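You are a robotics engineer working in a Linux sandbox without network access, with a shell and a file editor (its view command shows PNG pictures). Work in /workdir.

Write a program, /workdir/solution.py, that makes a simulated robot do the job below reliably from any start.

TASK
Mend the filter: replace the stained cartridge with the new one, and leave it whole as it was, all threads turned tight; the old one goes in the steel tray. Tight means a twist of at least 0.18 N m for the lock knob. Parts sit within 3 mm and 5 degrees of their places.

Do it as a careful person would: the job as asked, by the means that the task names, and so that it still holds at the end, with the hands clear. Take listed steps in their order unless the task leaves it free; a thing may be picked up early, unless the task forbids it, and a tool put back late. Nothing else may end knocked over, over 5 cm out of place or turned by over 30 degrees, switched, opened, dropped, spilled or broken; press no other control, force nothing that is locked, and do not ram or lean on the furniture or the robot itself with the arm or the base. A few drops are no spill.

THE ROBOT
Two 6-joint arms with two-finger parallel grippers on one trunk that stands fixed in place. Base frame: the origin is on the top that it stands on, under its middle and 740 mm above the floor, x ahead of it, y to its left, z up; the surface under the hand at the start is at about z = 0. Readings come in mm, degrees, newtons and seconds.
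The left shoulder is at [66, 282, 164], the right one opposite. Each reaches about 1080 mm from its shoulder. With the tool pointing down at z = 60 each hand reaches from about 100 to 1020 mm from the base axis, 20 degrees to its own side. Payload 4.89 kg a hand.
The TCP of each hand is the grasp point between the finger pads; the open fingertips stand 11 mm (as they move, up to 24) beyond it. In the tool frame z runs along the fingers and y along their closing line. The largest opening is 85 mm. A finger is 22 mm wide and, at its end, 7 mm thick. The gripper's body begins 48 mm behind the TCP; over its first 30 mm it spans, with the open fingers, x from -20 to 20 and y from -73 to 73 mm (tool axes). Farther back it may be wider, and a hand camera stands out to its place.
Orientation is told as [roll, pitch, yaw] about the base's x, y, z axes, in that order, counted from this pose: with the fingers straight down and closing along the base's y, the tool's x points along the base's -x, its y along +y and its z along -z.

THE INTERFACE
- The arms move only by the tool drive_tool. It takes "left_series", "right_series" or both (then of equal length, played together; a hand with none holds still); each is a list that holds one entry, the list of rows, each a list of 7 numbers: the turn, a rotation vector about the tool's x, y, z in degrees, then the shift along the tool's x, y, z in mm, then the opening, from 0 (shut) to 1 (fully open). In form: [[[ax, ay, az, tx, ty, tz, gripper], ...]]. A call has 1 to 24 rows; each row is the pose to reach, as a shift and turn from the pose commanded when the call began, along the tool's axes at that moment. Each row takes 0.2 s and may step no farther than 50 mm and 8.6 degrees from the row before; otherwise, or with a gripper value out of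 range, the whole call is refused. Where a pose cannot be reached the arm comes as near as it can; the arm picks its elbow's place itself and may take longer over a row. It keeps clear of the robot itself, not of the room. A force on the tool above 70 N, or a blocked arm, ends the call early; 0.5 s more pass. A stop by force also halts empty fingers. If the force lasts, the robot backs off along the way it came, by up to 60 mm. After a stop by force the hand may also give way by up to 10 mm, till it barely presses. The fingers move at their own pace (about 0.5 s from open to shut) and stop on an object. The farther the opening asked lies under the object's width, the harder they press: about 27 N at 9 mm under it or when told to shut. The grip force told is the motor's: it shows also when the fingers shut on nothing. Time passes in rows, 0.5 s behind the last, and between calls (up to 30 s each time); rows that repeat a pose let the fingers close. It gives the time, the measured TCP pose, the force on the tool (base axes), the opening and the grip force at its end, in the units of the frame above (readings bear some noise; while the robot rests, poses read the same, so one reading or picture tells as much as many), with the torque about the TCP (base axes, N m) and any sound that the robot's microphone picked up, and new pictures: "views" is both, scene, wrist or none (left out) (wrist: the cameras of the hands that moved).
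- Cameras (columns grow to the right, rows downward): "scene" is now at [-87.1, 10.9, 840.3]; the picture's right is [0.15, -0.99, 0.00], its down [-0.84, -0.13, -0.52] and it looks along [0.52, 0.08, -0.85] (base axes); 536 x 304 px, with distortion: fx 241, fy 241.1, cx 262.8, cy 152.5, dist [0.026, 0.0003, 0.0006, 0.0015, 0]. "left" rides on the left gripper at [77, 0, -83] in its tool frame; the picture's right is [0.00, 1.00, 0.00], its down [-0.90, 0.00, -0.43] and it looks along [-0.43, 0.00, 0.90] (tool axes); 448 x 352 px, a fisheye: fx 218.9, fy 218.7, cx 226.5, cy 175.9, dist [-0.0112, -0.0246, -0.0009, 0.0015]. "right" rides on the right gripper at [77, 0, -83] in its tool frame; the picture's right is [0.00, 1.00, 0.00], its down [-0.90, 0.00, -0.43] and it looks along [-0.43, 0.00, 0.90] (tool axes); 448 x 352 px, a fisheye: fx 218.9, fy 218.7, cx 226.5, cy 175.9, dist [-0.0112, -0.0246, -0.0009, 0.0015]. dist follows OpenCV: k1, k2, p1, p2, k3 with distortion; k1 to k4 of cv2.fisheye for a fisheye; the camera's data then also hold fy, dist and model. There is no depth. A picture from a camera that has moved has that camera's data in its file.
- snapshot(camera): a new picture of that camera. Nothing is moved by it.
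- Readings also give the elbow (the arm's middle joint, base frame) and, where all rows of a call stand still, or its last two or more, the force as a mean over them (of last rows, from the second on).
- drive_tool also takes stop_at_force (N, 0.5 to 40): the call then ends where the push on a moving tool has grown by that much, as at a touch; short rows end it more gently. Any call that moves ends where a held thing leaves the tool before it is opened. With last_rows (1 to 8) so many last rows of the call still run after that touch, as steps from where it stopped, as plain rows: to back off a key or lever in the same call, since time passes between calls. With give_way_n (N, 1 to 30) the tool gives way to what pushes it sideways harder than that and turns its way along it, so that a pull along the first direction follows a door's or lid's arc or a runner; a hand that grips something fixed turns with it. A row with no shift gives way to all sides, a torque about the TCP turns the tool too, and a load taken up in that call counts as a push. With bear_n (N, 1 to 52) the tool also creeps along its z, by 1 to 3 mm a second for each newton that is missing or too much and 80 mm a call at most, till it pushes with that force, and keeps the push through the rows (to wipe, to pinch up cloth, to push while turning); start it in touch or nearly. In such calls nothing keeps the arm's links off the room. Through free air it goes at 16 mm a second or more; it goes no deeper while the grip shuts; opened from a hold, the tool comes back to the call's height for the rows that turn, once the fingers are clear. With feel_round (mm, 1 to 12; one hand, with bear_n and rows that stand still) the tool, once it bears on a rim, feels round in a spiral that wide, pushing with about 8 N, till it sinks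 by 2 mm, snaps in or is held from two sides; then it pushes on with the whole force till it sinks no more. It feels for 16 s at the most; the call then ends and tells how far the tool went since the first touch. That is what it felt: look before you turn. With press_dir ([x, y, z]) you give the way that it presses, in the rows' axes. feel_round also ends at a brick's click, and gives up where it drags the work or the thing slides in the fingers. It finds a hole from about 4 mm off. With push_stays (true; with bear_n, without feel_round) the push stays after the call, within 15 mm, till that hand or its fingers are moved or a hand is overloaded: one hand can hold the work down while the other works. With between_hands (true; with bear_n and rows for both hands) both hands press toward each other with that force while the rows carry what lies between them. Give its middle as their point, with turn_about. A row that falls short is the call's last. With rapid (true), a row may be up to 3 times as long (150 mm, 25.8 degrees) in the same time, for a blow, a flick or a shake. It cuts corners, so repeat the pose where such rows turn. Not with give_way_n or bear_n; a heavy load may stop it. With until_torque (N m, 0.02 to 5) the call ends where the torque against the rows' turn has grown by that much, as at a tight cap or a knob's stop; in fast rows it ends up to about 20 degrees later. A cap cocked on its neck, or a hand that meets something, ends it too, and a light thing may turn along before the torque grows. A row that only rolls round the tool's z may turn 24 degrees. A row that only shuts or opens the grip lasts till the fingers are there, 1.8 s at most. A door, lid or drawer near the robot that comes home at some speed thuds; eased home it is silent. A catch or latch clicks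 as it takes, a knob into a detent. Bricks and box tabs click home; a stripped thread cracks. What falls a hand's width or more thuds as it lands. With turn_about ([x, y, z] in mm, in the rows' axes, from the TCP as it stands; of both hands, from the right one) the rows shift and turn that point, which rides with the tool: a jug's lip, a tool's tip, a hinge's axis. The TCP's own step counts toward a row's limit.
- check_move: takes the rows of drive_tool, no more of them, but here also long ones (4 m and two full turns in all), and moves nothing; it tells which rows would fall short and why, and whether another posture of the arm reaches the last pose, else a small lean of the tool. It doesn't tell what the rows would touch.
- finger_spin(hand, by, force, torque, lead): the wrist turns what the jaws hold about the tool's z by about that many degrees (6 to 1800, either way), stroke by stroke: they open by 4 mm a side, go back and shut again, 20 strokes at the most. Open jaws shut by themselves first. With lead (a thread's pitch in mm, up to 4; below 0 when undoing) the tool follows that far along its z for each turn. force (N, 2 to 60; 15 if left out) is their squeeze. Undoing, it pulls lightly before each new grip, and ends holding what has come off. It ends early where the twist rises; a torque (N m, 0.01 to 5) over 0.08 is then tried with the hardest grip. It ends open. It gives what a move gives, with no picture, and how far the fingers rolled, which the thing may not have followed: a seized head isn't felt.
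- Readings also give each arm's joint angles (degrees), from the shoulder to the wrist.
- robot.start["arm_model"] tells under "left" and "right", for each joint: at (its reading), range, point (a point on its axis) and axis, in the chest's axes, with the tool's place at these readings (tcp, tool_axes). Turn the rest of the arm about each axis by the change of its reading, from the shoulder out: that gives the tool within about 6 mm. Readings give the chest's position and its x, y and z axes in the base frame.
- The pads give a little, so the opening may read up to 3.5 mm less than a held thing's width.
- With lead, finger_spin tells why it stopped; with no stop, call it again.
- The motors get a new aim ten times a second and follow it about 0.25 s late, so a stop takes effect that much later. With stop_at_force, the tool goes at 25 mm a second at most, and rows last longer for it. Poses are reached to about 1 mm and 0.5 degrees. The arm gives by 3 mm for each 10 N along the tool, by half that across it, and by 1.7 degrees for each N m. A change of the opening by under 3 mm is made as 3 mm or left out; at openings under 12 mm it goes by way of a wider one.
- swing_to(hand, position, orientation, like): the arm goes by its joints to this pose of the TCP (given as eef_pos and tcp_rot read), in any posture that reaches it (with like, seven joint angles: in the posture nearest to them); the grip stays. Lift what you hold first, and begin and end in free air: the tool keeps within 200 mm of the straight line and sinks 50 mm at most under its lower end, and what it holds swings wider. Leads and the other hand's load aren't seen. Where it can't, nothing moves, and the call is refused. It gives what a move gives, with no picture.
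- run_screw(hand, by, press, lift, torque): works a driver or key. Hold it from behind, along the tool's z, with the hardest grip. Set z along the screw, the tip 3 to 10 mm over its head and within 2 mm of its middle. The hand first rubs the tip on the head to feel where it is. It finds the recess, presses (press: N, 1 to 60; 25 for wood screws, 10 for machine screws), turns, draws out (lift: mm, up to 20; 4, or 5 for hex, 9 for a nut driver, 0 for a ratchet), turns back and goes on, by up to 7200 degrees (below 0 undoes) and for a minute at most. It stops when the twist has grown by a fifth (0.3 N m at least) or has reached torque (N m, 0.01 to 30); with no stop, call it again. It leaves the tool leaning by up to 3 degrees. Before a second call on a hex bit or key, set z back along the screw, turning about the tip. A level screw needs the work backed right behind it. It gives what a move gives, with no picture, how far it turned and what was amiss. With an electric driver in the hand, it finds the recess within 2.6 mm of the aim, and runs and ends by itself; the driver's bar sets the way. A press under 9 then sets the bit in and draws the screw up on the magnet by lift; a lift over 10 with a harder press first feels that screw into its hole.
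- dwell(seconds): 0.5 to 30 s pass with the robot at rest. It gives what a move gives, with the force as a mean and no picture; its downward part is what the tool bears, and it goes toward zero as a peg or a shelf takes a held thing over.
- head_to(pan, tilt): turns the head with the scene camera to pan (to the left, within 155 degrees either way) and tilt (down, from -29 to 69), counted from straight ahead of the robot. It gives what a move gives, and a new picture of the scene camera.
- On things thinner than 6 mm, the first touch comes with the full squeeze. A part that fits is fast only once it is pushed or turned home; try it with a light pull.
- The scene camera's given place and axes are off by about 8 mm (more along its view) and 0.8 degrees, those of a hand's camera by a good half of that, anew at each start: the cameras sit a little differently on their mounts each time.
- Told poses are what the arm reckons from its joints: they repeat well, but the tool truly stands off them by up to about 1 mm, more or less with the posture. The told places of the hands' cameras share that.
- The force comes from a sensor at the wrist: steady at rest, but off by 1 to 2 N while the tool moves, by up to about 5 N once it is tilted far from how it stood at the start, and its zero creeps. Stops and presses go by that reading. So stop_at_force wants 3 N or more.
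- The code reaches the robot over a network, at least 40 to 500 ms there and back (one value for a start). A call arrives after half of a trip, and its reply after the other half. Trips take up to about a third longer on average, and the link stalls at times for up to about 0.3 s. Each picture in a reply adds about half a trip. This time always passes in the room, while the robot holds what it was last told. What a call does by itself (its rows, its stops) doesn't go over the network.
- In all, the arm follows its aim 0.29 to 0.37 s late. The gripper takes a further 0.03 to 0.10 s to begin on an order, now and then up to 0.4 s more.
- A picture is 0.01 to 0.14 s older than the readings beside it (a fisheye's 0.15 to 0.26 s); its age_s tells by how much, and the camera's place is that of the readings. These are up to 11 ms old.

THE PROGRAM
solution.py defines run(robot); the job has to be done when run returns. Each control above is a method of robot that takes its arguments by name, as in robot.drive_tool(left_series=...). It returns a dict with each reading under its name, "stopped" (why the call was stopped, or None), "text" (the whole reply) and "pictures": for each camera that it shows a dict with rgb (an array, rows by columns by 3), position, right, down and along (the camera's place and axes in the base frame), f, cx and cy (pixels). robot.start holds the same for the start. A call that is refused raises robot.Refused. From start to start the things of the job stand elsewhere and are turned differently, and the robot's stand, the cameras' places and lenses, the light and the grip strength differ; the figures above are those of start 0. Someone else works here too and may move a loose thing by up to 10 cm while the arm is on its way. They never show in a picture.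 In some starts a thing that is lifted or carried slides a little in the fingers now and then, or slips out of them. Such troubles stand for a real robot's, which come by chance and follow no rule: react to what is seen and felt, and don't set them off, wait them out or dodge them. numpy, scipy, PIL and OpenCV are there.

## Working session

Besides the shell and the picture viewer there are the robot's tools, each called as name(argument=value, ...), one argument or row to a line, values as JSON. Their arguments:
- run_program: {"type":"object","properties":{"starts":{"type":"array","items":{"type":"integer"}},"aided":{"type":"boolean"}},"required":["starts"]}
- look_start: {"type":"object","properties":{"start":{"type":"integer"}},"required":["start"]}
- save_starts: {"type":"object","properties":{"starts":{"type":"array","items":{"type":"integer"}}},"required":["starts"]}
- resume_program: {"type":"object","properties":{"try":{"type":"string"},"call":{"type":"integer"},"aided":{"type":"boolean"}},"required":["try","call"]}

Start 0 reads:
t: 0.0
left_eef_pos: [472.6, 302.6, 427.1]
left_tcp_rot: [0.0, 0.0, 0.0]
left_contact_force: [0.0, 0.0, 0.0]
left_moment: [0.0, 0.0, 0.0]
left_grip_width: 85.1
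left_finger_force: 0.0
left_joint angles: [-2.3, -10.1, 0.0, 87.4, 77.3, 90.0, -2.3]
left_elbow: [-14.9, 410.1, 581.9]
right_eef_pos: [458.8, -121.7, 412.7]
right_tcp_rot: [0.0, 0.1, 0.1]
right_contact_force: [0.0, 0.0, 0.0]
right_moment: [0.0, 0.0, 0.0]
right_grip_width: 85.1
right_finger_force: 0.0
right_joint angles: [21.2, -0.9, 0.0, 81.2, 80.2, 90.0, 21.1]
right_elbow: [52.0, -416.1, 589.0]
chest position: [-0.0, 0.1, 164.0]
chest axes: [[1.0, 0.0, 0.0], [0.0, 1.0, 0.0], [0.0, 0.0, 1.0]]
head pan, tilt: [8.6, 58.6]
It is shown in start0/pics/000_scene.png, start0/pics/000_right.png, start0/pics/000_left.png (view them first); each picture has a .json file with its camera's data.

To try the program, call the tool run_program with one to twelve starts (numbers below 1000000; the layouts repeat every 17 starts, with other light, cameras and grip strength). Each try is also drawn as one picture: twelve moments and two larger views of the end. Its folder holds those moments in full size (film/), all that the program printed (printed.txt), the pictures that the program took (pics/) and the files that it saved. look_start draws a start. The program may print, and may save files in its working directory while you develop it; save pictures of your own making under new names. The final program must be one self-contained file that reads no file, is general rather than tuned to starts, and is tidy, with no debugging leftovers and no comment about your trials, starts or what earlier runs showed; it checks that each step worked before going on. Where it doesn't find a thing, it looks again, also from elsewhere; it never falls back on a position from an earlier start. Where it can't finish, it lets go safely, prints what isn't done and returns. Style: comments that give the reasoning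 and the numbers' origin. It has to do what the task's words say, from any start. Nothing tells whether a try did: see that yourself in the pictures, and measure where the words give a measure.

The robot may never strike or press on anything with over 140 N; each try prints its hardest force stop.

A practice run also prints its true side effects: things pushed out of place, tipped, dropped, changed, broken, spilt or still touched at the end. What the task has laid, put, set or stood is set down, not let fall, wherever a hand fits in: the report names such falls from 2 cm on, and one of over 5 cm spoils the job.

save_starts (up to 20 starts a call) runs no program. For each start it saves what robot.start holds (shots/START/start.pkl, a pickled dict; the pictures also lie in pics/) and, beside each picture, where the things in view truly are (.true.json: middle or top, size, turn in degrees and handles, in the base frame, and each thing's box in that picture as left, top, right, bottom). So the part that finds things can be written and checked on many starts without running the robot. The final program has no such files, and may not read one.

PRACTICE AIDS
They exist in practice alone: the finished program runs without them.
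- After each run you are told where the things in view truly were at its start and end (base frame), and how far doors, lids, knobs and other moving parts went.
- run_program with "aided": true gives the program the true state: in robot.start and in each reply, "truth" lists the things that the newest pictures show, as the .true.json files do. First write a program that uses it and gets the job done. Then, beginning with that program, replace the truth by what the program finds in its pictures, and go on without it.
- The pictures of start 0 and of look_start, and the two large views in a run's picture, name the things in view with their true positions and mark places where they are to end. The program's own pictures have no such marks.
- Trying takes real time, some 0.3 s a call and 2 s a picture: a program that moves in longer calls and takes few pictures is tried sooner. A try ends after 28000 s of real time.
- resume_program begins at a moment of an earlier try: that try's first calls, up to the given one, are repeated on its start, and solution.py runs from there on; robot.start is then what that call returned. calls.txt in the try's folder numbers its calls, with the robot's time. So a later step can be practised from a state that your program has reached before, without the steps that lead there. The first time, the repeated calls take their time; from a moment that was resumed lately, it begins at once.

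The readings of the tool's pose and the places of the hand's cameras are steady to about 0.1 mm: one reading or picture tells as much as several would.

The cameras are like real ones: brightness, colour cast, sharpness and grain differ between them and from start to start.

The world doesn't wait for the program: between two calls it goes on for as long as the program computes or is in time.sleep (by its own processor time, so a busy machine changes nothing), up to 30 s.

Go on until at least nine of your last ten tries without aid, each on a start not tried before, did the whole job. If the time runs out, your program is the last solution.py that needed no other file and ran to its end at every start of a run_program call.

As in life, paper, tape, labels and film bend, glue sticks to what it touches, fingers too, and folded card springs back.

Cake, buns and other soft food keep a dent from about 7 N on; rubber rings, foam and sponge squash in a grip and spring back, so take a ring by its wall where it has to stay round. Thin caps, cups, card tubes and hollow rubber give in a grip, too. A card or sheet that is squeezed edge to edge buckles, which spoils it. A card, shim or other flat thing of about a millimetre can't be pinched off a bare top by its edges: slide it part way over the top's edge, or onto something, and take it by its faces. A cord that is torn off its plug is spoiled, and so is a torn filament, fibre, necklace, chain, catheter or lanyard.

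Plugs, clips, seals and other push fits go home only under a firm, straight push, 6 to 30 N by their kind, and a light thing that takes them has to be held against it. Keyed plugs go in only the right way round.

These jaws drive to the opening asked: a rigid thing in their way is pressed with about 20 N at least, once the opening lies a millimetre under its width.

```bash
cd /workdir; ls -laR . | head -60; cat start0/pics/*.json; nproc; python3 -c "import cv2, scipy, numpy; print(cv2.__version__, scipy.__version__, numpy.__version__)"; pip list 2>/dev/null
```

```text
.:
total 16
drwxr-xr-x  4 agent agent 4096 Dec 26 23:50 .
drwxr-xr-x 22 root  root  4096 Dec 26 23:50 ..
drwxr-xr-x  2 agent agent 4096 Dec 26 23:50 pics
drwxr-xr-x  3 agent agent 4096 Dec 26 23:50 start0

./pics:
total 8
drwxr-xr-x 2 agent agent 4096 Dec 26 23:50 .
drwxr-xr-x 4 agent agent 4096 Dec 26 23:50 ..

./start0:
total 12
drwxr-xr-x 3 agent agent 4096 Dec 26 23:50 .
drwxr-xr-x 4 agent agent 4096 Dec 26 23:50 ..
drwxr-xr-x 2 agent agent 4096 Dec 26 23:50 pics

./start0/pics:
total 672
drwxr-xr-x 2 agent agent   4096 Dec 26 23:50 .
drwxr-xr-x 3 agent agent   4096 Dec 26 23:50 ..
-rw-r--r-- 1 agent agent    272 Jan  1  1970 000_left.json
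-rw-r--r-- 1 agent agent 217100 Jan  1  1970 000_left.png
-rw-r--r-- 1 agent agent    272 Jan  1  1970 000_right.json
-rw-r--r-- 1 agent agent 213543 Jan  1  1970 000_right.png
-rw-r--r-- 1 agent agent    270 Jan  1  1970 000_scene.json
-rw-r--r-- 1 agent agent 227589 Jan  1  1970 000_scene.png
{"position": [395.7, 302.8, 508.9], "right": [0.0007, 1.0, -0.0008], "down": [0.9023, -0.0003, 0.4311], "along": [0.4311, -0.0011, -0.9023], "f": 218.9, "cx": 226.5, "cy": 175.9, "fy": 218.7, "dist": [-0.0112, -0.0246, -0.0009, 0.0015], "model": "fisheye", "age_s": 0.222}{"position": [381.5, -120.9, 495.6], "right": [-0.0003, 1.0, -0.0011], "down": [0.9035, 0.0008, 0.4287], "along": [0.4287, -0.0009, -0.9035], "f": 218.9, "cx": 226.5, "cy": 175.9, "fy": 218.7, "dist": [-0.0112, -0.0246, -0.0009, 0.0015], "model": "fisheye", "age_s": 0.17}{"position": [-87.1, 10.9, 840.3], "right": [0.1489, -0.9888, 0.0], "down": [-0.8437, -0.1271, -0.5215], "along": [0.5157, 0.0777, -0.8533], "f": 241.0, "cx": 262.8, "cy": 152.5, "fy": 241.1, "dist": [0.026, 0.0003, 0.0006, 0.0015, 0], "model": "radial", "age_s": 0.018}2
4.12.0 1.16.1 2.3.5
```

View /workdir/start0/pics/000_scene.png

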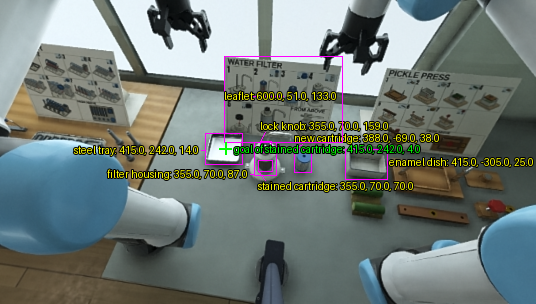

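View /workdir/start0/pics/000_right.png

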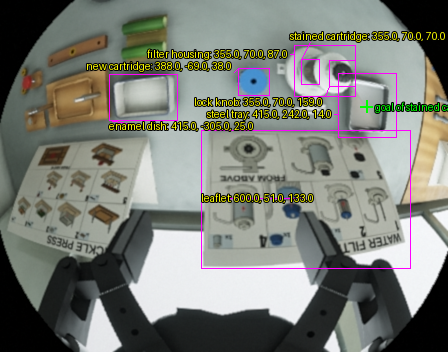

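View /workdir/start0/pics/000_left.png

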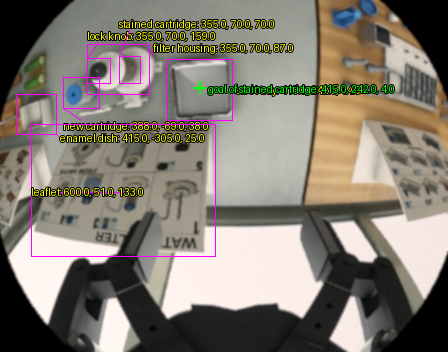

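save_starts(
  starts=[0,1,2,3,4,5,6,7,8,9,10,11,12,13,14,15,16],
)

```text
shots/0: start.pkl, pics/000_scene.true.json, pics/000_right.true.json, pics/000_left.true.json
shots/1: start.pkl, pics/000_scene.true.json, pics/000_right.true.json, pics/000_left.true.json
shots/2: start.pkl, pics/000_scene.true.json, pics/000_right.true.json, pics/000_left.true.json
shots/3: start.pkl, pics/000_scene.true.json, pics/000_right.true.json, pics/000_left.true.json
shots/4: start.pkl, pics/000_scene.true.json, pics/000_right.true.json, pics/000_left.true.json
shots/5: start.pkl, pics/000_scene.true.json, pics/000_right.true.json, pics/000_left.true.json
shots/6: start.pkl, pics/000_scene.true.json, pics/000_right.true.json, pics/000_left.true.json
shots/7: start.pkl, pics/000_scene.true.json, pics/000_right.true.json, pics/000_left.true.json
shots/8: start.pkl, pics/000_scene.true.json, pics/000_right.true.json, pics/000_left.true.json
shots/9: start.pkl, pics/000_scene.true.json, pics/000_right.true.json, pics/000_left.true.json
shots/10: start.pkl, pics/000_scene.true.json, pics/000_right.true.json, pics/000_left.true.json
shots/11: start.pkl, pics/000_scene.true.json, pics/000_right.true.json, pics/000_left.true.json
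shots/12: start.pkl, pics/000_scene.true.json, pics/000_right.true.json, pics/000_left.true.json
shots/13: start.pkl, pics/000_scene.true.json, pics/000_right.true.json, pics/000_left.true.json
shots/14: start.pkl, pics/000_scene.true.json, pics/000_right.true.json, pics/000_left.true.json
shots/15: start.pkl, pics/000_scene.true.json, pics/000_right.true.json, pics/000_left.true.json
shots/16: start.pkl, pics/000_scene.true.json, pics/000_right.true.json, pics/000_left.true.json
```

```bash
cd /workdir; ls shots/0/pics; cat shots/0/pics/000_scene.true.json; python3 -c "
import pickle
s=pickle.load(open('shots/0/start.pkl','rb'))
for k,v in s.items():
    if k=='pictures':
        for c,p in v.items(): print(c,{a:(b if a!='rgb' else b.shape) for a,b in p.items()})
    else: print(k,repr(v))
"
python3 -c "
from PIL import Image
im=Image.open('shots/0/pics/000_scene.png'); im.resize((im.width*3,im.height*3),Image.LANCZOS).save('/tmp/a.png')
im=Image.open('shots/0/pics/000_right.png').rotate(180); im.resize((im.width*3,im.height*3),Image.LANCZOS).save('/tmp/b.png')
"
```

```text
000_left.json
000_left.png
000_left.true.json
000_right.json
000_right.png
000_right.true.json
000_scene.json
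000_scene.png
000_scene.true.json
{"time_s": 0.0, "things": [{"name": "new cartridge", "centre": [388.0, -69.0, 38.0], "size": [54.0, 54.0, 75.0], "yaw": 160.0, "tilt": 0, "foot_top_z": [0.0, 75.0], "box": [294, 149, 311, 172]}, {"name": "filter housing", "centre": [355.0, 70.0, 87.0], "size": [78.0, 78.0, 126.0], "yaw": -90.0, "tilt": 0, "foot_top_z": [24.0, 150.0], "box": [254, 142, 276, 175]}, {"name": "lock knob", "centre": [355.0, 70.0, 159.0], "size": [34.0, 32.0, 18.0], "yaw": -90.0, "tilt": 0, "foot_top_z": [150.0, 168.0], "box": [260, 141, 271, 152]}, {"name": "stained cartridge", "centre": [355.0, 70.0, 70.0], "size": [54.0, 54.0, 75.0], "yaw": -90.0, "tilt": 0, "foot_top_z": [32.0, 107.0], "box": [258, 160, 272, 171]}, {"name": "filter scrap", "top": [415.0, 242.0, 4.0], "size": [124.0, 124.0], "yaw": -86.0}, {"name": "leaflet", "centre": [600.0, 51.0, 133.0], "size": [420.0, 193.0, 265.0], "yaw": -89.0, "tilt": 0, "foot_top_z": [0.0, 265.0], "box": [224, 56, 342, 142]}, {"name": "steel tray", "centre": [415.0, 242.0, 14.0], "size": [130.0, 130.0, 28.0], "yaw": -86.0, "tilt": 0, "foot_top_z": [0.0, 28.0], "box": [205, 133, 242, 164]}, {"name": "enamel dish", "centre": [415.0, -305.0, 25.0], "size": [130.0, 85.0, 50.0], "yaw": -90.0, "tilt": 0, "foot_top_z": [0.0, 50.0], "box": [345, 149, 387, 179]}]}stopped None
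text 't: 0.0\nleft_eef_pos: [472.6, 302.6, 427.1]\nleft_tcp_rot: [0.0, 0.0, 0.0]\nleft_contact_force: [0.0, 0.0, 0.0]\nleft_moment: [0.0, 0.0, 0.0]\nleft_grip_width: 85.1\nleft_finger_force: 0.0\nleft_joint angles: [-2.3, -10.1, 0.0, 87.4, 77.3, 90.0, -2.3]\nleft_elbow: [-14.9, 410.1, 581.9]\nright_eef_pos: [458.8, -121.7, 412.7]\nright_tcp_rot: [0.0, 0.1, 0.1]\nright_contact_force: [0.0, 0.0, 0.0]\nright_moment: [0.0, 0.0, 0.0]\nright_grip_width: 85.1\nright_finger_force: 0.0\nright_joint angles: [21.2, -0.9, 0.0, 81.2, 80.2, 90.0, 21.1]\nright_elbow: [52.0, -416.1, 589.0]\nchest position: [-0.0, 0.1, 164.0]\nchest axes: [[1.0, 0.0, 0.0], [0.0, 1.0, 0.0], [0.0, 0.0, 1.0]]\nhead pan, tilt: [8.6, 58.6]'
t 0.0
left_eef_pos [472.6, 302.6, 427.1]
left_tcp_rot [0.0, 0.0, 0.0]
left_contact_force [0.0, 0.0, 0.0]
left_moment [0.0, 0.0, 0.0]
left_grip_width 85.1
left_finger_force 0.0
left_joint angles [-2.3, -10.1, 0.0, 87.4, 77.3, 90.0, -2.3]
left_elbow [-14.9, 410.1, 581.9]
right_eef_pos [458.8, -121.7, 412.7]
right_tcp_rot [0.0, 0.1, 0.1]
right_contact_force [0.0, 0.0, 0.0]
right_moment [0.0, 0.0, 0.0]
right_grip_width 85.1
right_finger_force 0.0
right_joint angles [21.2, -0.9, 0.0, 81.2, 80.2, 90.0, 21.1]
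right_elbow [52.0, -416.1, 589.0]
chest position [-0.0, 0.1, 164.0]
chest axes [[1.0, 0.0, 0.0], [0.0, 1.0, 0.0], [0.0, 0.0, 1.0]]
head pan, tilt [8.6, 58.6]
scene {'position': array([-87.1,  10.9, 840.3]), 'right': array([ 0.1489, -0.9888,  0.    ]), 'down': array([-0.8437, -0.1271, -0.5215]), 'along': array([ 0.5157,  0.0777, -0.8533]), 'f': 241.0, 'cx': 262.8, 'cy': 152.5, 'fy': 241.1, 'dist': array([0.026 , 0.0003, 0.0006, 0.0015, 0.    ]), 'model': 'radial', 'age_s': 0.018, 'rgb': (304, 536, 3)}
right {'position': array([ 381.5, -120.9,  495.6]), 'right': array([-3.0e-04,  1.0e+00, -1.1e-03]), 'down': array([9.035e-01, 8.000e-04, 4.287e-01]), 'along': array([ 4.287e-01, -9.000e-04, -9.035e-01]), 'f': 218.9, 'cx': 226.5, 'cy': 175.9, 'fy': 218.7, 'dist': array([-0.0112, -0.0246, -0.0009,  0.0015]), 'model': 'fisheye', 'age_s': 0.17, 'rgb': (352, 448, 3)}
left {'position': array([395.7, 302.8, 508.9]), 'right': array([ 7.e-04,  1.e+00, -8.e-04]), 'down': array([ 9.023e-01, -3.000e-04,  4.311e-01]), 'along': array([ 0.4311, -0.0011, -0.9023]), 'f': 218.9, 'cx': 226.5, 'cy': 175.9, 'fy': 218.7, 'dist': array([-0.0112, -0.0246, -0.0009,  0.0015]), 'model': 'fisheye', 'age_s': 0.222, 'rgb': (352, 448, 3)}
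arm_model {'left': {'at': [-2.29, -10.15, 0.0, 87.39, 77.27, 89.99, -2.29], 'range': [[-170.0, 170.0], [-95.0, 112.0], [0.0, 0.0], [2.0, 164.0], [-66.0, 273.0], [-170.0, 170.0], [-175.0, 175.0]], 'point': [[60.0, 420.0, 0.0], [65.5, 282.1, 0.0], [65.5, 282.1, 0.0], [-14.5, 410.0, 418.4], [367.5, 425.3, 504.9], [372.6, 298.4, 504.9], [472.5, 302.4, 405.0]], 'axis': [[0.0, 0.0, -1.0], [-0.04, 0.9992, 0.0], [0.0, 0.0, 0.0], [-0.04, 0.9992, 0.0], [0.04, -0.9992, 0.0], [0.9992, 0.04, 0.0005], [-0.0005, 0.0002, 1.0]], 'slides': [False, False, False, False, False, False, False], 'tcp': [472.6, 302.4, 262.9], 'tool_axes': [[-1.0, 0.0, -0.0005], [0.0, 1.0, -0.0002], [0.0005, -0.0002, -1.0]]}, 'right': {'at': [21.18, -0.86, 0.0, 81.18, 80.19, 89.97, 21.11], 'range': [[-170.0, 170.0], [-95.0, 112.0], [0.0, 0.0], [2.0, 164.0], [-66.0, 273.0], [-170.0, 170.0], [-175.0, 175.0]], 'point': [[60.0, -420.0, 0.0], [10.1, -291.3, 0.0], [10.1, -291.3, 0.0], [51.5, -415.8, 425.0], [411.9, -276.2, 490.9], [366.0, -157.7, 490.9], [459.0, -121.6, 390.7]], 'axis': [[0.0, 0.0, 1.0], [-0.3613, 0.9325, 0.0], [0.0, 0.0, 0.0], [-0.3613, 0.9325, 0.0], [0.3613, -0.9325, 0.0], [-0.9325, -0.3613, 0.0022], [-0.0023, -0.0003, -1.0]], 'slides': [False, False, False, False, False, False, False], 'tcp': [458.7, -121.7, 248.6], 'tool_axes': [[-1.0, -0.0012, 0.0023], [-0.0012, 1.0, -0.0003], [-0.0023, -0.0003, -1.0]]}}
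```

View /tmp/a.png

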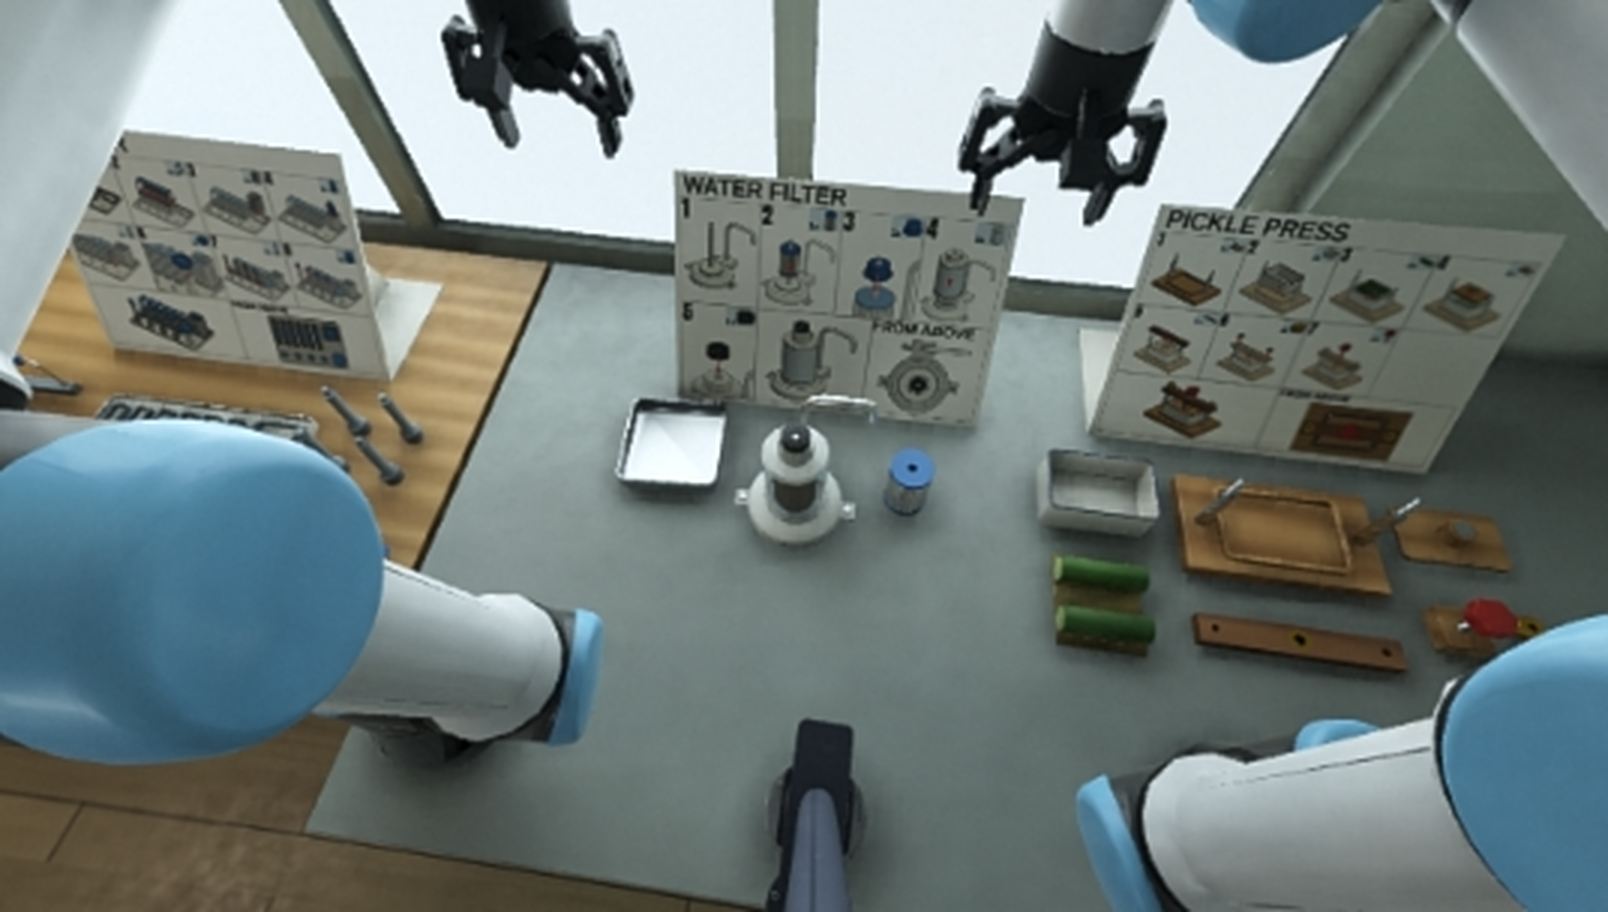

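View /tmp/b.png

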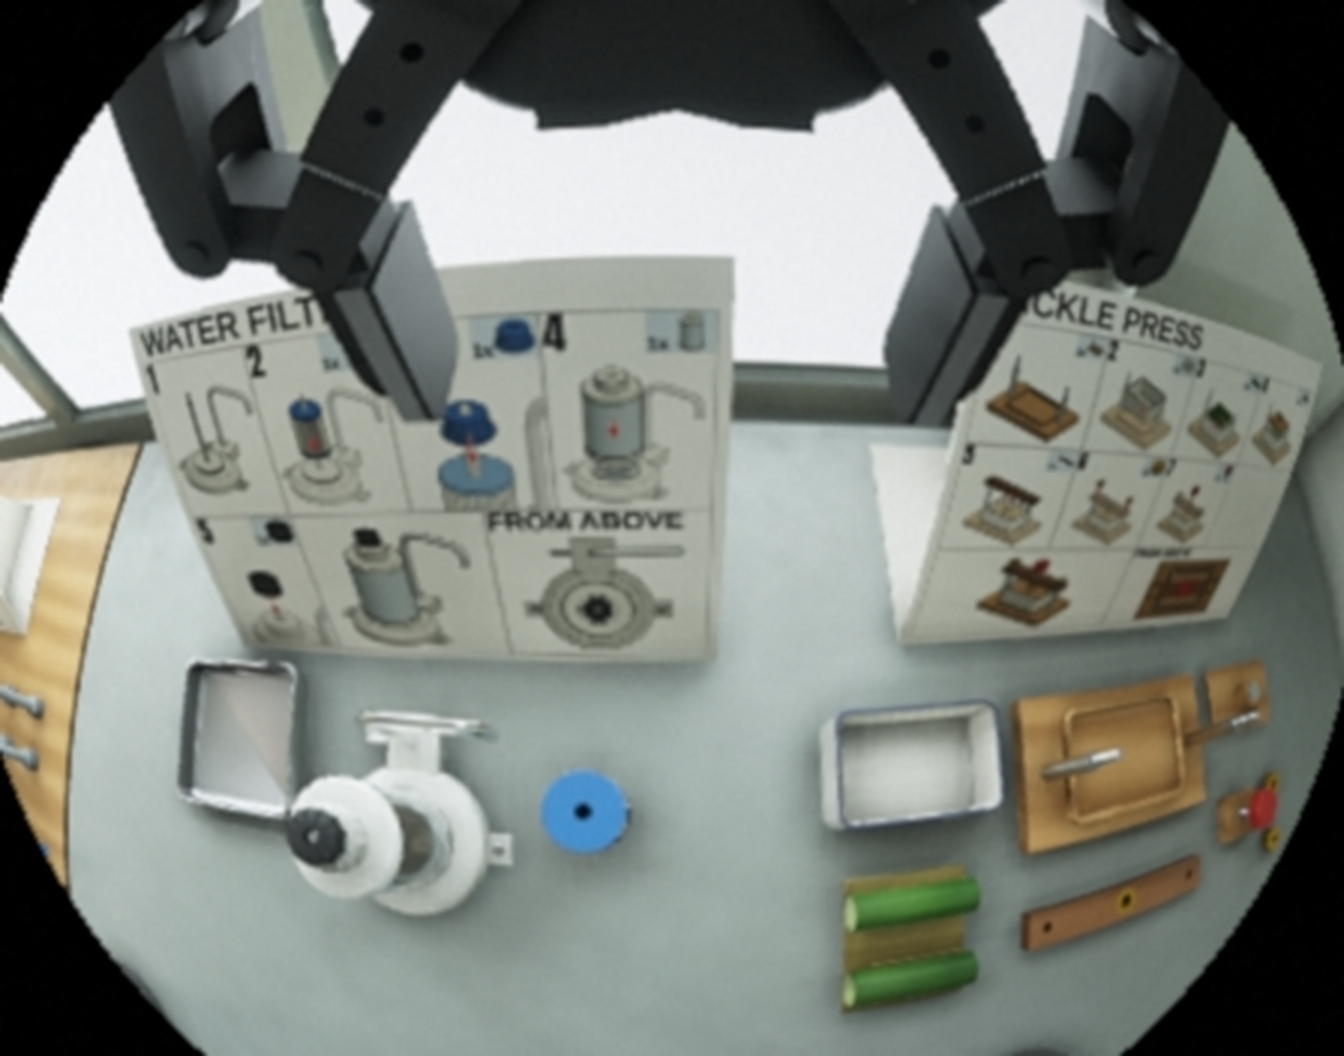

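```bash
cd /workdir; python3 -c "
import json,pickle
for s in range(17):
    d={}
    for c in ['scene','left','right']:
        for t in json.load(open(f'shots/{s}/pics/000_{c}.true.json'))['things']:
            d[t['name']]=t
    st=pickle.load(open(f'shots/{s}/start.pkl','rb'))
    print('---',s,st['left_eef_pos'],st['left_tcp_rot'],st['right_eef_pos'],st['right_tcp_rot'],st['head pan, tilt'],st['chest position'], st['pictures']['scene']['position'])
    for n,t in d.items(): print('   ',n,t.get('centre',t.get('top')),t['size'],t['yaw'],t.get('foot_top_z'), {k:v for k,v in t.items() if k not in ('name','centre','top','size','yaw','foot_top_z','box','tilt')} or '')
"
python3 -c "
from PIL import Image
W=Image.new('RGB',(536*3,304*3))
for k in range(2):
  for i in range(9):
    s=k*9+i
    if s<17: W.paste(Image.open(f'shots/{s}/pics/000_scene.png'),(536*(i%3),304*(i//3)))
  W.save(f'/tmp/m{k}.png')
"
```

```text
--- 0 [472.6, 302.6, 427.1] [0.0, 0.0, 0.0] [458.8, -121.7, 412.7] [0.0, 0.1, 0.1] [8.6, 58.6] [-0.0, 0.1, 164.0] [-87.1  10.9 840.3]
    new cartridge [388.0, -69.0, 38.0] [54.0, 54.0, 75.0] 160.0 [0.0, 75.0] 
    filter housing [355.0, 70.0, 87.0] [78.0, 78.0, 126.0] -90.0 [24.0, 150.0] 
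    lock knob [355.0, 70.0, 159.0] [34.0, 32.0, 18.0] -90.0 [150.0, 168.0] 
    stained cartridge [355.0, 70.0, 70.0] [54.0, 54.0, 75.0] -90.0 [32.0, 107.0] 
    filter scrap [415.0, 242.0, 4.0] [124.0, 124.0] -86.0 None 
    leaflet [600.0, 51.0, 133.0] [420.0, 193.0, 265.0] -89.0 [0.0, 265.0] 
    steel tray [415.0, 242.0, 14.0] [130.0, 130.0, 28.0] -86.0 [0.0, 28.0] 
    enamel dish [415.0, -305.0, 25.0] [130.0, 85.0, 50.0] -90.0 [0.0, 50.0] 
--- 1 [462.7, 317.4, 436.7] [0.0, -0.1, 0.0] [471.7, -51.7, 399.2] [0.0, 0.0, 0.0] [11.5, 63.0] [-0.1, -0.1, 164.1] [-93.4  13.5 834.8]
    new cartridge [207.0, 19.0, 38.0] [54.0, 54.0, 75.0] 9.0 [0.0, 75.0] 
    filter housing [355.0, 70.0, 87.0] [78.0, 78.0, 126.0] -90.0 [24.0, 150.0] 
    lock knob [355.0, 70.0, 159.0] [34.0, 32.0, 18.0] -90.0 [150.0, 168.0] 
    stained cartridge [355.0, 70.0, 70.0] [54.0, 54.0, 75.0] -90.0 [32.0, 107.0] 
    filter scrap [339.0, 294.0, 4.0] [124.0, 124.0] -83.0 None 
    leaflet [569.0, 208.0, 133.0] [420.0, 193.0, 265.0] -93.0 [0.0, 265.0] 
    steel tray [339.0, 294.0, 14.0] [130.0, 130.0, 28.0] -83.0 [0.0, 28.0] 
--- 2 [610.8, 351.8, 351.1] [0.0, 0.0, -0.1] [553.6, -89.1, 363.1] [0.1, 0.1, -0.1] [12.1, 58.9] [-0.1, 0.1, 164.0] [-88.3  15.3 840. ]
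    new cartridge [379.0, -68.0, 38.0] [54.0, 54.0, 75.0] -26.0 [0.0, 75.0] 
    filter housing [355.0, 70.0, 87.0] [78.0, 78.0, 126.0] -90.0 [24.0, 150.0] 
    lock knob [355.0, 70.0, 159.0] [34.0, 32.0, 18.0] -90.0 [150.0, 168.0] 
    stained cartridge [355.0, 70.0, 70.0] [54.0, 54.0, 75.0] -90.0 [32.0, 107.0] 
    filter scrap [409.0, 236.0, 4.0] [124.0, 124.0] -94.0 None 
    leaflet [596.0, 151.0, 133.0] [420.0, 193.0, 265.0] -89.0 [0.0, 265.0] 
    steel tray [409.0, 236.0, 14.0] [130.0, 130.0, 28.0] -94.0 [0.0, 28.0] 
    enamel dish [415.0, -305.0, 25.0] [130.0, 85.0, 50.0] -90.0 [0.0, 50.0] 
--- 3 [379.0, 507.0, 404.9] [0.0, 0.0, 0.0] [386.2, 42.4, 376.3] [0.0, 0.0, 0.0] [44.7, 53.6] [-0.0, 0.1, 164.1] [-103.3   56.   846.9]
    new cartridge [309.0, 360.0, 38.0] [54.0, 54.0, 75.0] 13.0 [0.0, 75.0] 
    filter housing [355.0, 570.0, 87.0] [78.0, 78.0, 126.0] -90.0 [24.0, 150.0] 
    lock knob [355.0, 570.0, 159.0] [34.0, 32.0, 18.0] -90.0 [150.0, 168.0] 
    stained cartridge [355.0, 570.0, 70.0] [54.0, 54.0, 75.0] -90.0 [32.0, 107.0] 
    filter scrap [227.0, 651.0, 4.0] [124.0, 124.0] -94.0 None 
    press frame [395.0, -20.0, 62.0] [224.0, 130.0, 124.0] -90.0 [0.0, 124.0] 
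    leaflet [606.0, 493.0, 133.0] [420.0, 193.0, 265.0] -91.0 [0.0, 265.0] 
    enamel dish [415.0, 195.0, 25.0] [130.0, 85.0, 50.0] -90.0 [0.0, 50.0] 
    yoke bar [260.0, -20.0, 8.0] [216.0, 34.0, 16.0] -90.0 [0.0, 16.0] 
    cucumber piece [244.0, 195.0, 21.0] [100.0, 30.0, 30.0] -90.0 [6.0, 36.0] 
    bamboo board [275.0, 195.0, 5.0] [100.0, 112.0, 9.0] -90.0 [0.0, 9.0] 
    steel tray [227.0, 651.0, 14.0] [130.0, 130.0, 28.0] -94.0 [0.0, 28.0] 
--- 4 [479.7, 396.5, 377.0] [0.0, 0.0, 0.0] [380.2, -80.3, 428.8] [0.0, 0.0, 0.0] [29.0, 54.5] [-0.1, -0.1, 163.9] [-91.1  38.2 845.7]
    new cartridge [383.0, -87.0, 38.0] [54.0, 54.0, 75.0] 68.0 [0.0, 75.0] 
    filter housing [355.0, 70.0, 87.0] [78.0, 78.0, 126.0] -90.0 [24.0, 150.0] 
    lock knob [355.0, 70.0, 159.0] [34.0, 32.0, 18.0] -90.0 [150.0, 168.0] 
    stained cartridge [355.0, 70.0, 70.0] [54.0, 54.0, 75.0] -90.0 [32.0, 107.0] 
    filter scrap [283.0, 219.0, 4.0] [124.0, 124.0] -94.0 None 
    cup peg [320.0, 600.0, 48.0] [26.0, 25.0, 95.0] 90.0 [0.0, 95.0] 
    leaflet [606.0, 92.0, 133.0] [420.0, 193.0, 265.0] -88.0 [0.0, 265.0] 
--- 5 [429.4, 503.4, 385.2] [0.0, 0.0, 0.0] [473.2, 39.4, 392.5] [0.0, 0.0, 0.0] [60.8, 57.2] [0.1, 0.1, 164.0] [-123.2   65.8  842.1]
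    new cartridge [218.0, 384.0, 38.0] [54.0, 54.0, 75.0] -166.0 [0.0, 75.0] 
    filter housing [305.0, 520.0, 87.0] [78.0, 78.0, 126.0] -90.0 [24.0, 150.0] 
    lock knob [305.0, 520.0, 159.0] [34.0, 32.0, 18.0] -90.0 [150.0, 168.0] 
    stained cartridge [305.0, 520.0, 70.0] [54.0, 54.0, 75.0] -90.0 [32.0, 107.0] 
    filter scrap [227.0, 688.0, 4.0] [124.0, 124.0] -106.0 None 
    leaflet [564.0, -70.0, 133.0] [420.0, 193.0, 265.0] -90.0 [0.0, 265.0] 
    enamel dish [365.0, 145.0, 25.0] [130.0, 85.0, 50.0] -90.0 [0.0, 50.0] 
    press frame [345.0, -70.0, 62.0] [224.0, 130.0, 124.0] -90.0 [0.0, 124.0] 
    cucumber piece [256.0, 145.0, 21.0] [100.0, 30.0, 30.0] -90.0 [6.0, 36.0] 
--- 6 [523.6, 403.9, 429.5] [0.0, 0.1, 0.0] [470.3, -64.4, 419.4] [0.0, 0.0, 0.0] [41.9, 68.8] [-0.1, -0.1, 164.1] [-115.6   39.9  828.4]
    new cartridge [427.0, -35.0, 38.0] [54.0, 54.0, 75.0] 107.0 [0.0, 75.0] 
    filter housing [355.0, 70.0, 87.0] [78.0, 78.0, 126.0] -90.0 [24.0, 150.0] 
    lock knob [355.0, 70.0, 159.0] [34.0, 32.0, 18.0] -90.0 [150.0, 168.0] 
    stained cartridge [355.0, 70.0, 70.0] [54.0, 54.0, 75.0] -90.0 [32.0, 107.0] 
    filter scrap [278.0, 292.0, 4.0] [124.0, 124.0] -83.0 None 
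    leaflet [603.0, 120.0, 133.0] [420.0, 193.0, 265.0] -89.0 [0.0, 265.0] 
--- 7 [208.5, 1136.9, 351.9] [0.1, 0.0, 0.0] [386.7, 38.2, 366.0] [0.0, 0.0, 0.0] [48.1, 53.4] [0.1, -0.0, 163.9] [-106.6   59.5  847.2]
    new cartridge [299.0, 299.0, 38.0] [54.0, 54.0, 75.0] -179.0 [0.0, 75.0] 
    filter housing [305.0, 470.0, 87.0] [78.0, 78.0, 126.0] -90.0 [24.0, 150.0] 
    sealing collar [305.0, 470.0, 116.0] [38.0, 36.0, 18.0] -90.0 [107.0, 125.0] 
    lock knob [305.0, 470.0, 159.0] [34.0, 32.0, 18.0] -90.0 [150.0, 168.0] 
    stained cartridge [305.0, 470.0, 70.0] [54.0, 54.0, 75.0] -90.0 [32.0, 107.0] 
    filter scrap [250.0, 659.0, 4.0] [124.0, 124.0] -92.0 None 
    chopstick cup [180.0, 1070.0, 40.0] [56.0, 56.0, 80.0] -90.0 [0.0, 80.0] 
    cup peg [335.0, 1000.0, 48.0] [26.0, 25.0, 95.0] 90.0 [0.0, 95.0] 
    enamel dish [365.0, 95.0, 25.0] [130.0, 85.0, 50.0] -90.0 [0.0, 50.0] 
    cup divider [150.0, 985.0, 47.0] [48.0, 48.0, 94.0] -90.0 [0.0, 94.0] 
    scourer dish [80.0, 1075.0, 14.0] [57.0, 56.0, 28.0] 90.0 [0.0, 28.0] 
    leaflet [564.0, -120.0, 133.0] [420.0, 193.0, 265.0] -90.0 [0.0, 265.0] 
    cucumber piece [256.0, 95.0, 21.0] [100.0, 30.0, 30.0] -90.0 [6.0, 36.0] 
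--- 8 [496.5, 393.2, 378.3] [0.0, -0.1, 0.0] [555.2, -82.1, 348.8] [0.0, 0.0, 0.0] [14.2, 59.1] [0.1, 0.1, 164.0] [-89.2  17.9 839.6]
    new cartridge [409.0, -83.0, 38.0] [54.0, 54.0, 75.0] -59.0 [0.0, 75.0] 
    filter housing [355.0, 70.0, 87.0] [78.0, 78.0, 126.0] -90.0 [24.0, 150.0] 
    lock knob [355.0, 70.0, 159.0] [34.0, 32.0, 18.0] -90.0 [150.0, 168.0] 
    stained cartridge [355.0, 70.0, 70.0] [54.0, 54.0, 75.0] -90.0 [32.0, 107.0] 
    filter scrap [349.0, 300.0, 4.0] [124.0, 124.0] -120.0 None 
    leaflet [570.0, 103.0, 133.0] [420.0, 193.0, 265.0] -92.0 [0.0, 265.0] 
    steel tray [349.0, 300.0, 14.0] [130.0, 130.0, 28.0] -120.0 [0.0, 28.0] 
    cup peg [320.0, 600.0, 48.0] [26.0, 25.0, 95.0] 90.0 [0.0, 95.0] 
    enamel dish [415.0, -305.0, 25.0] [130.0, 85.0, 50.0] -90.0 [0.0, 50.0] 
--- 9 [488.0, 276.6, 373.7] [0.0, 0.1, 0.1] [534.5, -171.0, 382.8] [0.0, 0.0, 0.0] [1.8, 64.5] [-0.1, -0.0, 164.0] [-94.2   2.  833.1]
    new cartridge [440.0, -77.0, 38.0] [54.0, 54.0, 75.0] -98.0 [0.0, 75.0] 
    filter housing [355.0, 70.0, 87.0] [78.0, 78.0, 126.0] -90.0 [24.0, 150.0] 
    lock knob [355.0, 70.0, 159.0] [34.0, 32.0, 18.0] -90.0 [150.0, 168.0] 
    stained cartridge [355.0, 70.0, 70.0] [54.0, 54.0, 75.0] -90.0 [32.0, 107.0] 
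    filter scrap [213.0, 180.0, 4.0] [124.0, 124.0] -116.0 None 
    leaflet [591.0, 184.0, 133.0] [420.0, 193.0, 265.0] -87.0 [0.0, 265.0] 
    enamel dish [415.0, -305.0, 25.0] [130.0, 85.0, 50.0] -90.0 [0.0, 50.0] 
    cucumber piece [306.0, -305.0, 21.0] [100.0, 30.0, 30.0] -90.0 [6.0, 36.0] 
--- 10 [472.6, 302.4, 445.4] [0.0, -0.1, 0.0] [471.1, -59.4, 421.5] [0.0, 0.1, 0.0] [18.8, 62.7] [0.1, 0.1, 164.0] [-95.4  22.  835.1]
    new cartridge [240.0, 7.0, 38.0] [54.0, 54.0, 75.0] 75.0 [0.0, 75.0] 
    filter housing [355.0, 70.0, 87.0] [78.0, 78.0, 126.0] -90.0 [24.0, 150.0] 
    lock knob [355.0, 70.0, 159.0] [34.0, 32.0, 18.0] -90.0 [150.0, 168.0] 
    stained cartridge [355.0, 70.0, 70.0] [54.0, 54.0, 75.0] -90.0 [32.0, 107.0] 
    filter scrap [283.0, 245.0, 4.0] [124.0, 124.0] -73.0 None 
    leaflet [568.0, 3.0, 133.0] [420.0, 193.0, 265.0] -84.0 [0.0, 265.0] 
--- 11 [431.3, 359.0, 360.8] [0.0, 0.0, 0.0] [381.1, -76.9, 421.8] [0.0, 0.0, 0.0] [1.8, 62.0] [-0.0, -0.1, 164.0] [-90.8   2.1 836.1]
    new cartridge [260.0, -134.0, 38.0] [54.0, 54.0, 75.0] 174.0 [0.0, 75.0] 
    filter housing [355.0, 70.0, 87.0] [78.0, 78.0, 126.0] -90.0 [24.0, 150.0] 
    lock knob [355.0, 70.0, 159.0] [34.0, 32.0, 18.0] -90.0 [150.0, 168.0] 
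    stained cartridge [355.0, 70.0, 70.0] [54.0, 54.0, 75.0] -90.0 [32.0, 107.0] 
    filter scrap [348.0, 296.0, 4.0] [124.0, 124.0] -106.0 None 
    steel tray [348.0, 296.0, 14.0] [130.0, 130.0, 28.0] -106.0 [0.0, 28.0] 
    cup peg [320.0, 600.0, 48.0] [26.0, 25.0, 95.0] 90.0 [0.0, 95.0] 
    leaflet [604.0, 29.0, 133.0] [420.0, 193.0, 265.0] -95.0 [0.0, 265.0] 
--- 12 [480.7, 290.0, 413.1] [0.0, 0.0, 0.0] [470.6, -60.6, 409.4] [-0.1, 0.0, 0.1] [-0.4, 64.9] [-0.1, 0.2, 164.2] [-9.470e+01 -4.000e-01  8.327e+02]
    new cartridge [279.0, -79.0, 38.0] [54.0, 54.0, 75.0] 43.0 [0.0, 75.0] 
    filter housing [355.0, 70.0, 87.0] [78.0, 78.0, 126.0] -90.0 [24.0, 150.0] 
    lock knob [355.0, 70.0, 159.0] [34.0, 32.0, 18.0] -90.0 [150.0, 168.0] 
    stained cartridge [355.0, 70.0, 70.0] [54.0, 54.0, 75.0] -90.0 [32.0, 107.0] 
    filter scrap [263.0, 280.0, 4.0] [124.0, 124.0] -75.0 None 
    leaflet [572.0, 24.0, 133.0] [420.0, 193.0, 265.0] -99.0 [0.0, 265.0] 
--- 13 [207.8, 1132.7, 324.6] [-0.1, 0.3, -0.1] [385.5, 50.7, 363.6] [0.0, 0.0, 0.0] [45.9, 66.0] [-0.1, 0.0, 164.0] [-115.7   45.6  831.3]
    new cartridge [220.0, 316.0, 38.0] [54.0, 54.0, 75.0] 166.0 [0.0, 75.0] 
    filter housing [305.0, 470.0, 87.0] [78.0, 78.0, 126.0] -90.0 [24.0, 150.0] 
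    sealing collar [305.0, 470.0, 116.0] [38.0, 36.0, 18.0] -90.0 [107.0, 125.0] 
    lock knob [305.0, 470.0, 159.0] [34.0, 32.0, 18.0] -90.0 [150.0, 168.0] 
    stained cartridge [305.0, 470.0, 70.0] [54.0, 54.0, 75.0] -90.0 [32.0, 107.0] 
    filter scrap [263.0, 671.0, 4.0] [124.0, 124.0] -55.0 None 
    chopstick cup [180.0, 1070.0, 40.0] [56.0, 56.0, 80.0] -90.0 [0.0, 80.0] 
    cup peg [335.0, 1000.0, 48.0] [26.0, 25.0, 95.0] 90.0 [0.0, 95.0] 
    cup divider [150.0, 985.0, 47.0] [48.0, 48.0, 94.0] -90.0 [0.0, 94.0] 
    scourer dish [80.0, 1075.0, 14.0] [57.0, 56.0, 28.0] 90.0 [0.0, 28.0] 
    enamel dish [365.0, 95.0, 25.0] [130.0, 85.0, 50.0] -90.0 [0.0, 50.0] 
    cucumber piece [256.0, 95.0, 21.0] [100.0, 30.0, 30.0] -90.0 [6.0, 36.0] 
    leaflet [564.0, -120.0, 133.0] [420.0, 193.0, 265.0] -90.0 [0.0, 265.0] 
--- 14 [603.4, 289.7, 361.1] [0.0, 0.1, 0.0] [461.9, -107.6, 398.5] [0.0, 0.0, 0.0] [-11.3, 66.5] [-0.1, 0.1, 164.1] [-98.1 -12.3 830.9]
    new cartridge [325.0, -196.0, 38.0] [54.0, 54.0, 75.0] -90.0 [0.0, 75.0] 
    filter housing [355.0, 70.0, 87.0] [78.0, 78.0, 126.0] -90.0 [24.0, 150.0] 
    lock knob [355.0, 70.0, 159.0] [34.0, 32.0, 18.0] -90.0 [150.0, 168.0] 
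    stained cartridge [355.0, 70.0, 70.0] [54.0, 54.0, 75.0] -90.0 [32.0, 107.0] 
    filter scrap [217.0, 167.0, 4.0] [124.0, 124.0] -94.0 None 
    leaflet [571.0, 19.0, 133.0] [420.0, 193.0, 265.0] -91.0 [0.0, 265.0] 
    enamel dish [415.0, -305.0, 25.0] [130.0, 85.0, 50.0] -90.0 [0.0, 50.0] 
--- 15 [533.3, 406.2, 380.2] [0.0, 0.1, 0.0] [536.0, -166.1, 377.9] [0.0, -0.1, 0.0] [-2.5, 63.8] [-0.0, -0.1, 163.9] [-93.3  -2.9 833.8]
    new cartridge [351.0, -66.0, 38.0] [54.0, 54.0, 75.0] -72.0 [0.0, 75.0] 
    filter housing [355.0, 70.0, 87.0] [78.0, 78.0, 126.0] -90.0 [24.0, 150.0] 
    lock knob [355.0, 70.0, 159.0] [34.0, 32.0, 18.0] -90.0 [150.0, 168.0] 
    stained cartridge [355.0, 70.0, 70.0] [54.0, 54.0, 75.0] -90.0 [32.0, 107.0] 
    filter scrap [318.0, 220.0, 4.0] [124.0, 124.0] -80.0 None 
    leaflet [566.0, 171.0, 133.0] [420.0, 193.0, 265.0] -88.0 [0.0, 265.0] 
    enamel dish [415.0, -305.0, 25.0] [130.0, 85.0, 50.0] -90.0 [0.0, 50.0] 
    cup peg [385.0, 600.0, 48.0] [26.0, 25.0, 95.0] 90.0 [0.0, 95.0] 
    cucumber piece [306.0, -305.0, 21.0] [100.0, 30.0, 30.0] -90.0 [6.0, 36.0] 
--- 16 [453.5, 330.5, 426.7] [0.0, -0.1, 0.0] [458.3, -124.1, 409.1] [0.0, 0.0, 0.0] [21.7, 63.6] [0.1, -0.0, 164.0] [-97.6  24.8 834.2]
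    new cartridge [363.0, -61.0, 38.0] [54.0, 54.0, 75.0] -48.0 [0.0, 75.0] 
    filter housing [355.0, 70.0, 87.0] [78.0, 78.0, 126.0] -90.0 [24.0, 150.0] 
    lock knob [355.0, 70.0, 159.0] [34.0, 32.0, 18.0] -90.0 [150.0, 168.0] 
    stained cartridge [355.0, 70.0, 70.0] [54.0, 54.0, 75.0] -90.0 [32.0, 107.0] 
    filter scrap [223.0, 186.0, 4.0] [124.0, 124.0] -87.0 None 
    leaflet [598.0, 94.0, 133.0] [420.0, 193.0, 265.0] -87.0 [0.0, 265.0] 
    enamel dish [415.0, -305.0, 25.0] [130.0, 85.0, 50.0] -90.0 [0.0, 50.0] 
```

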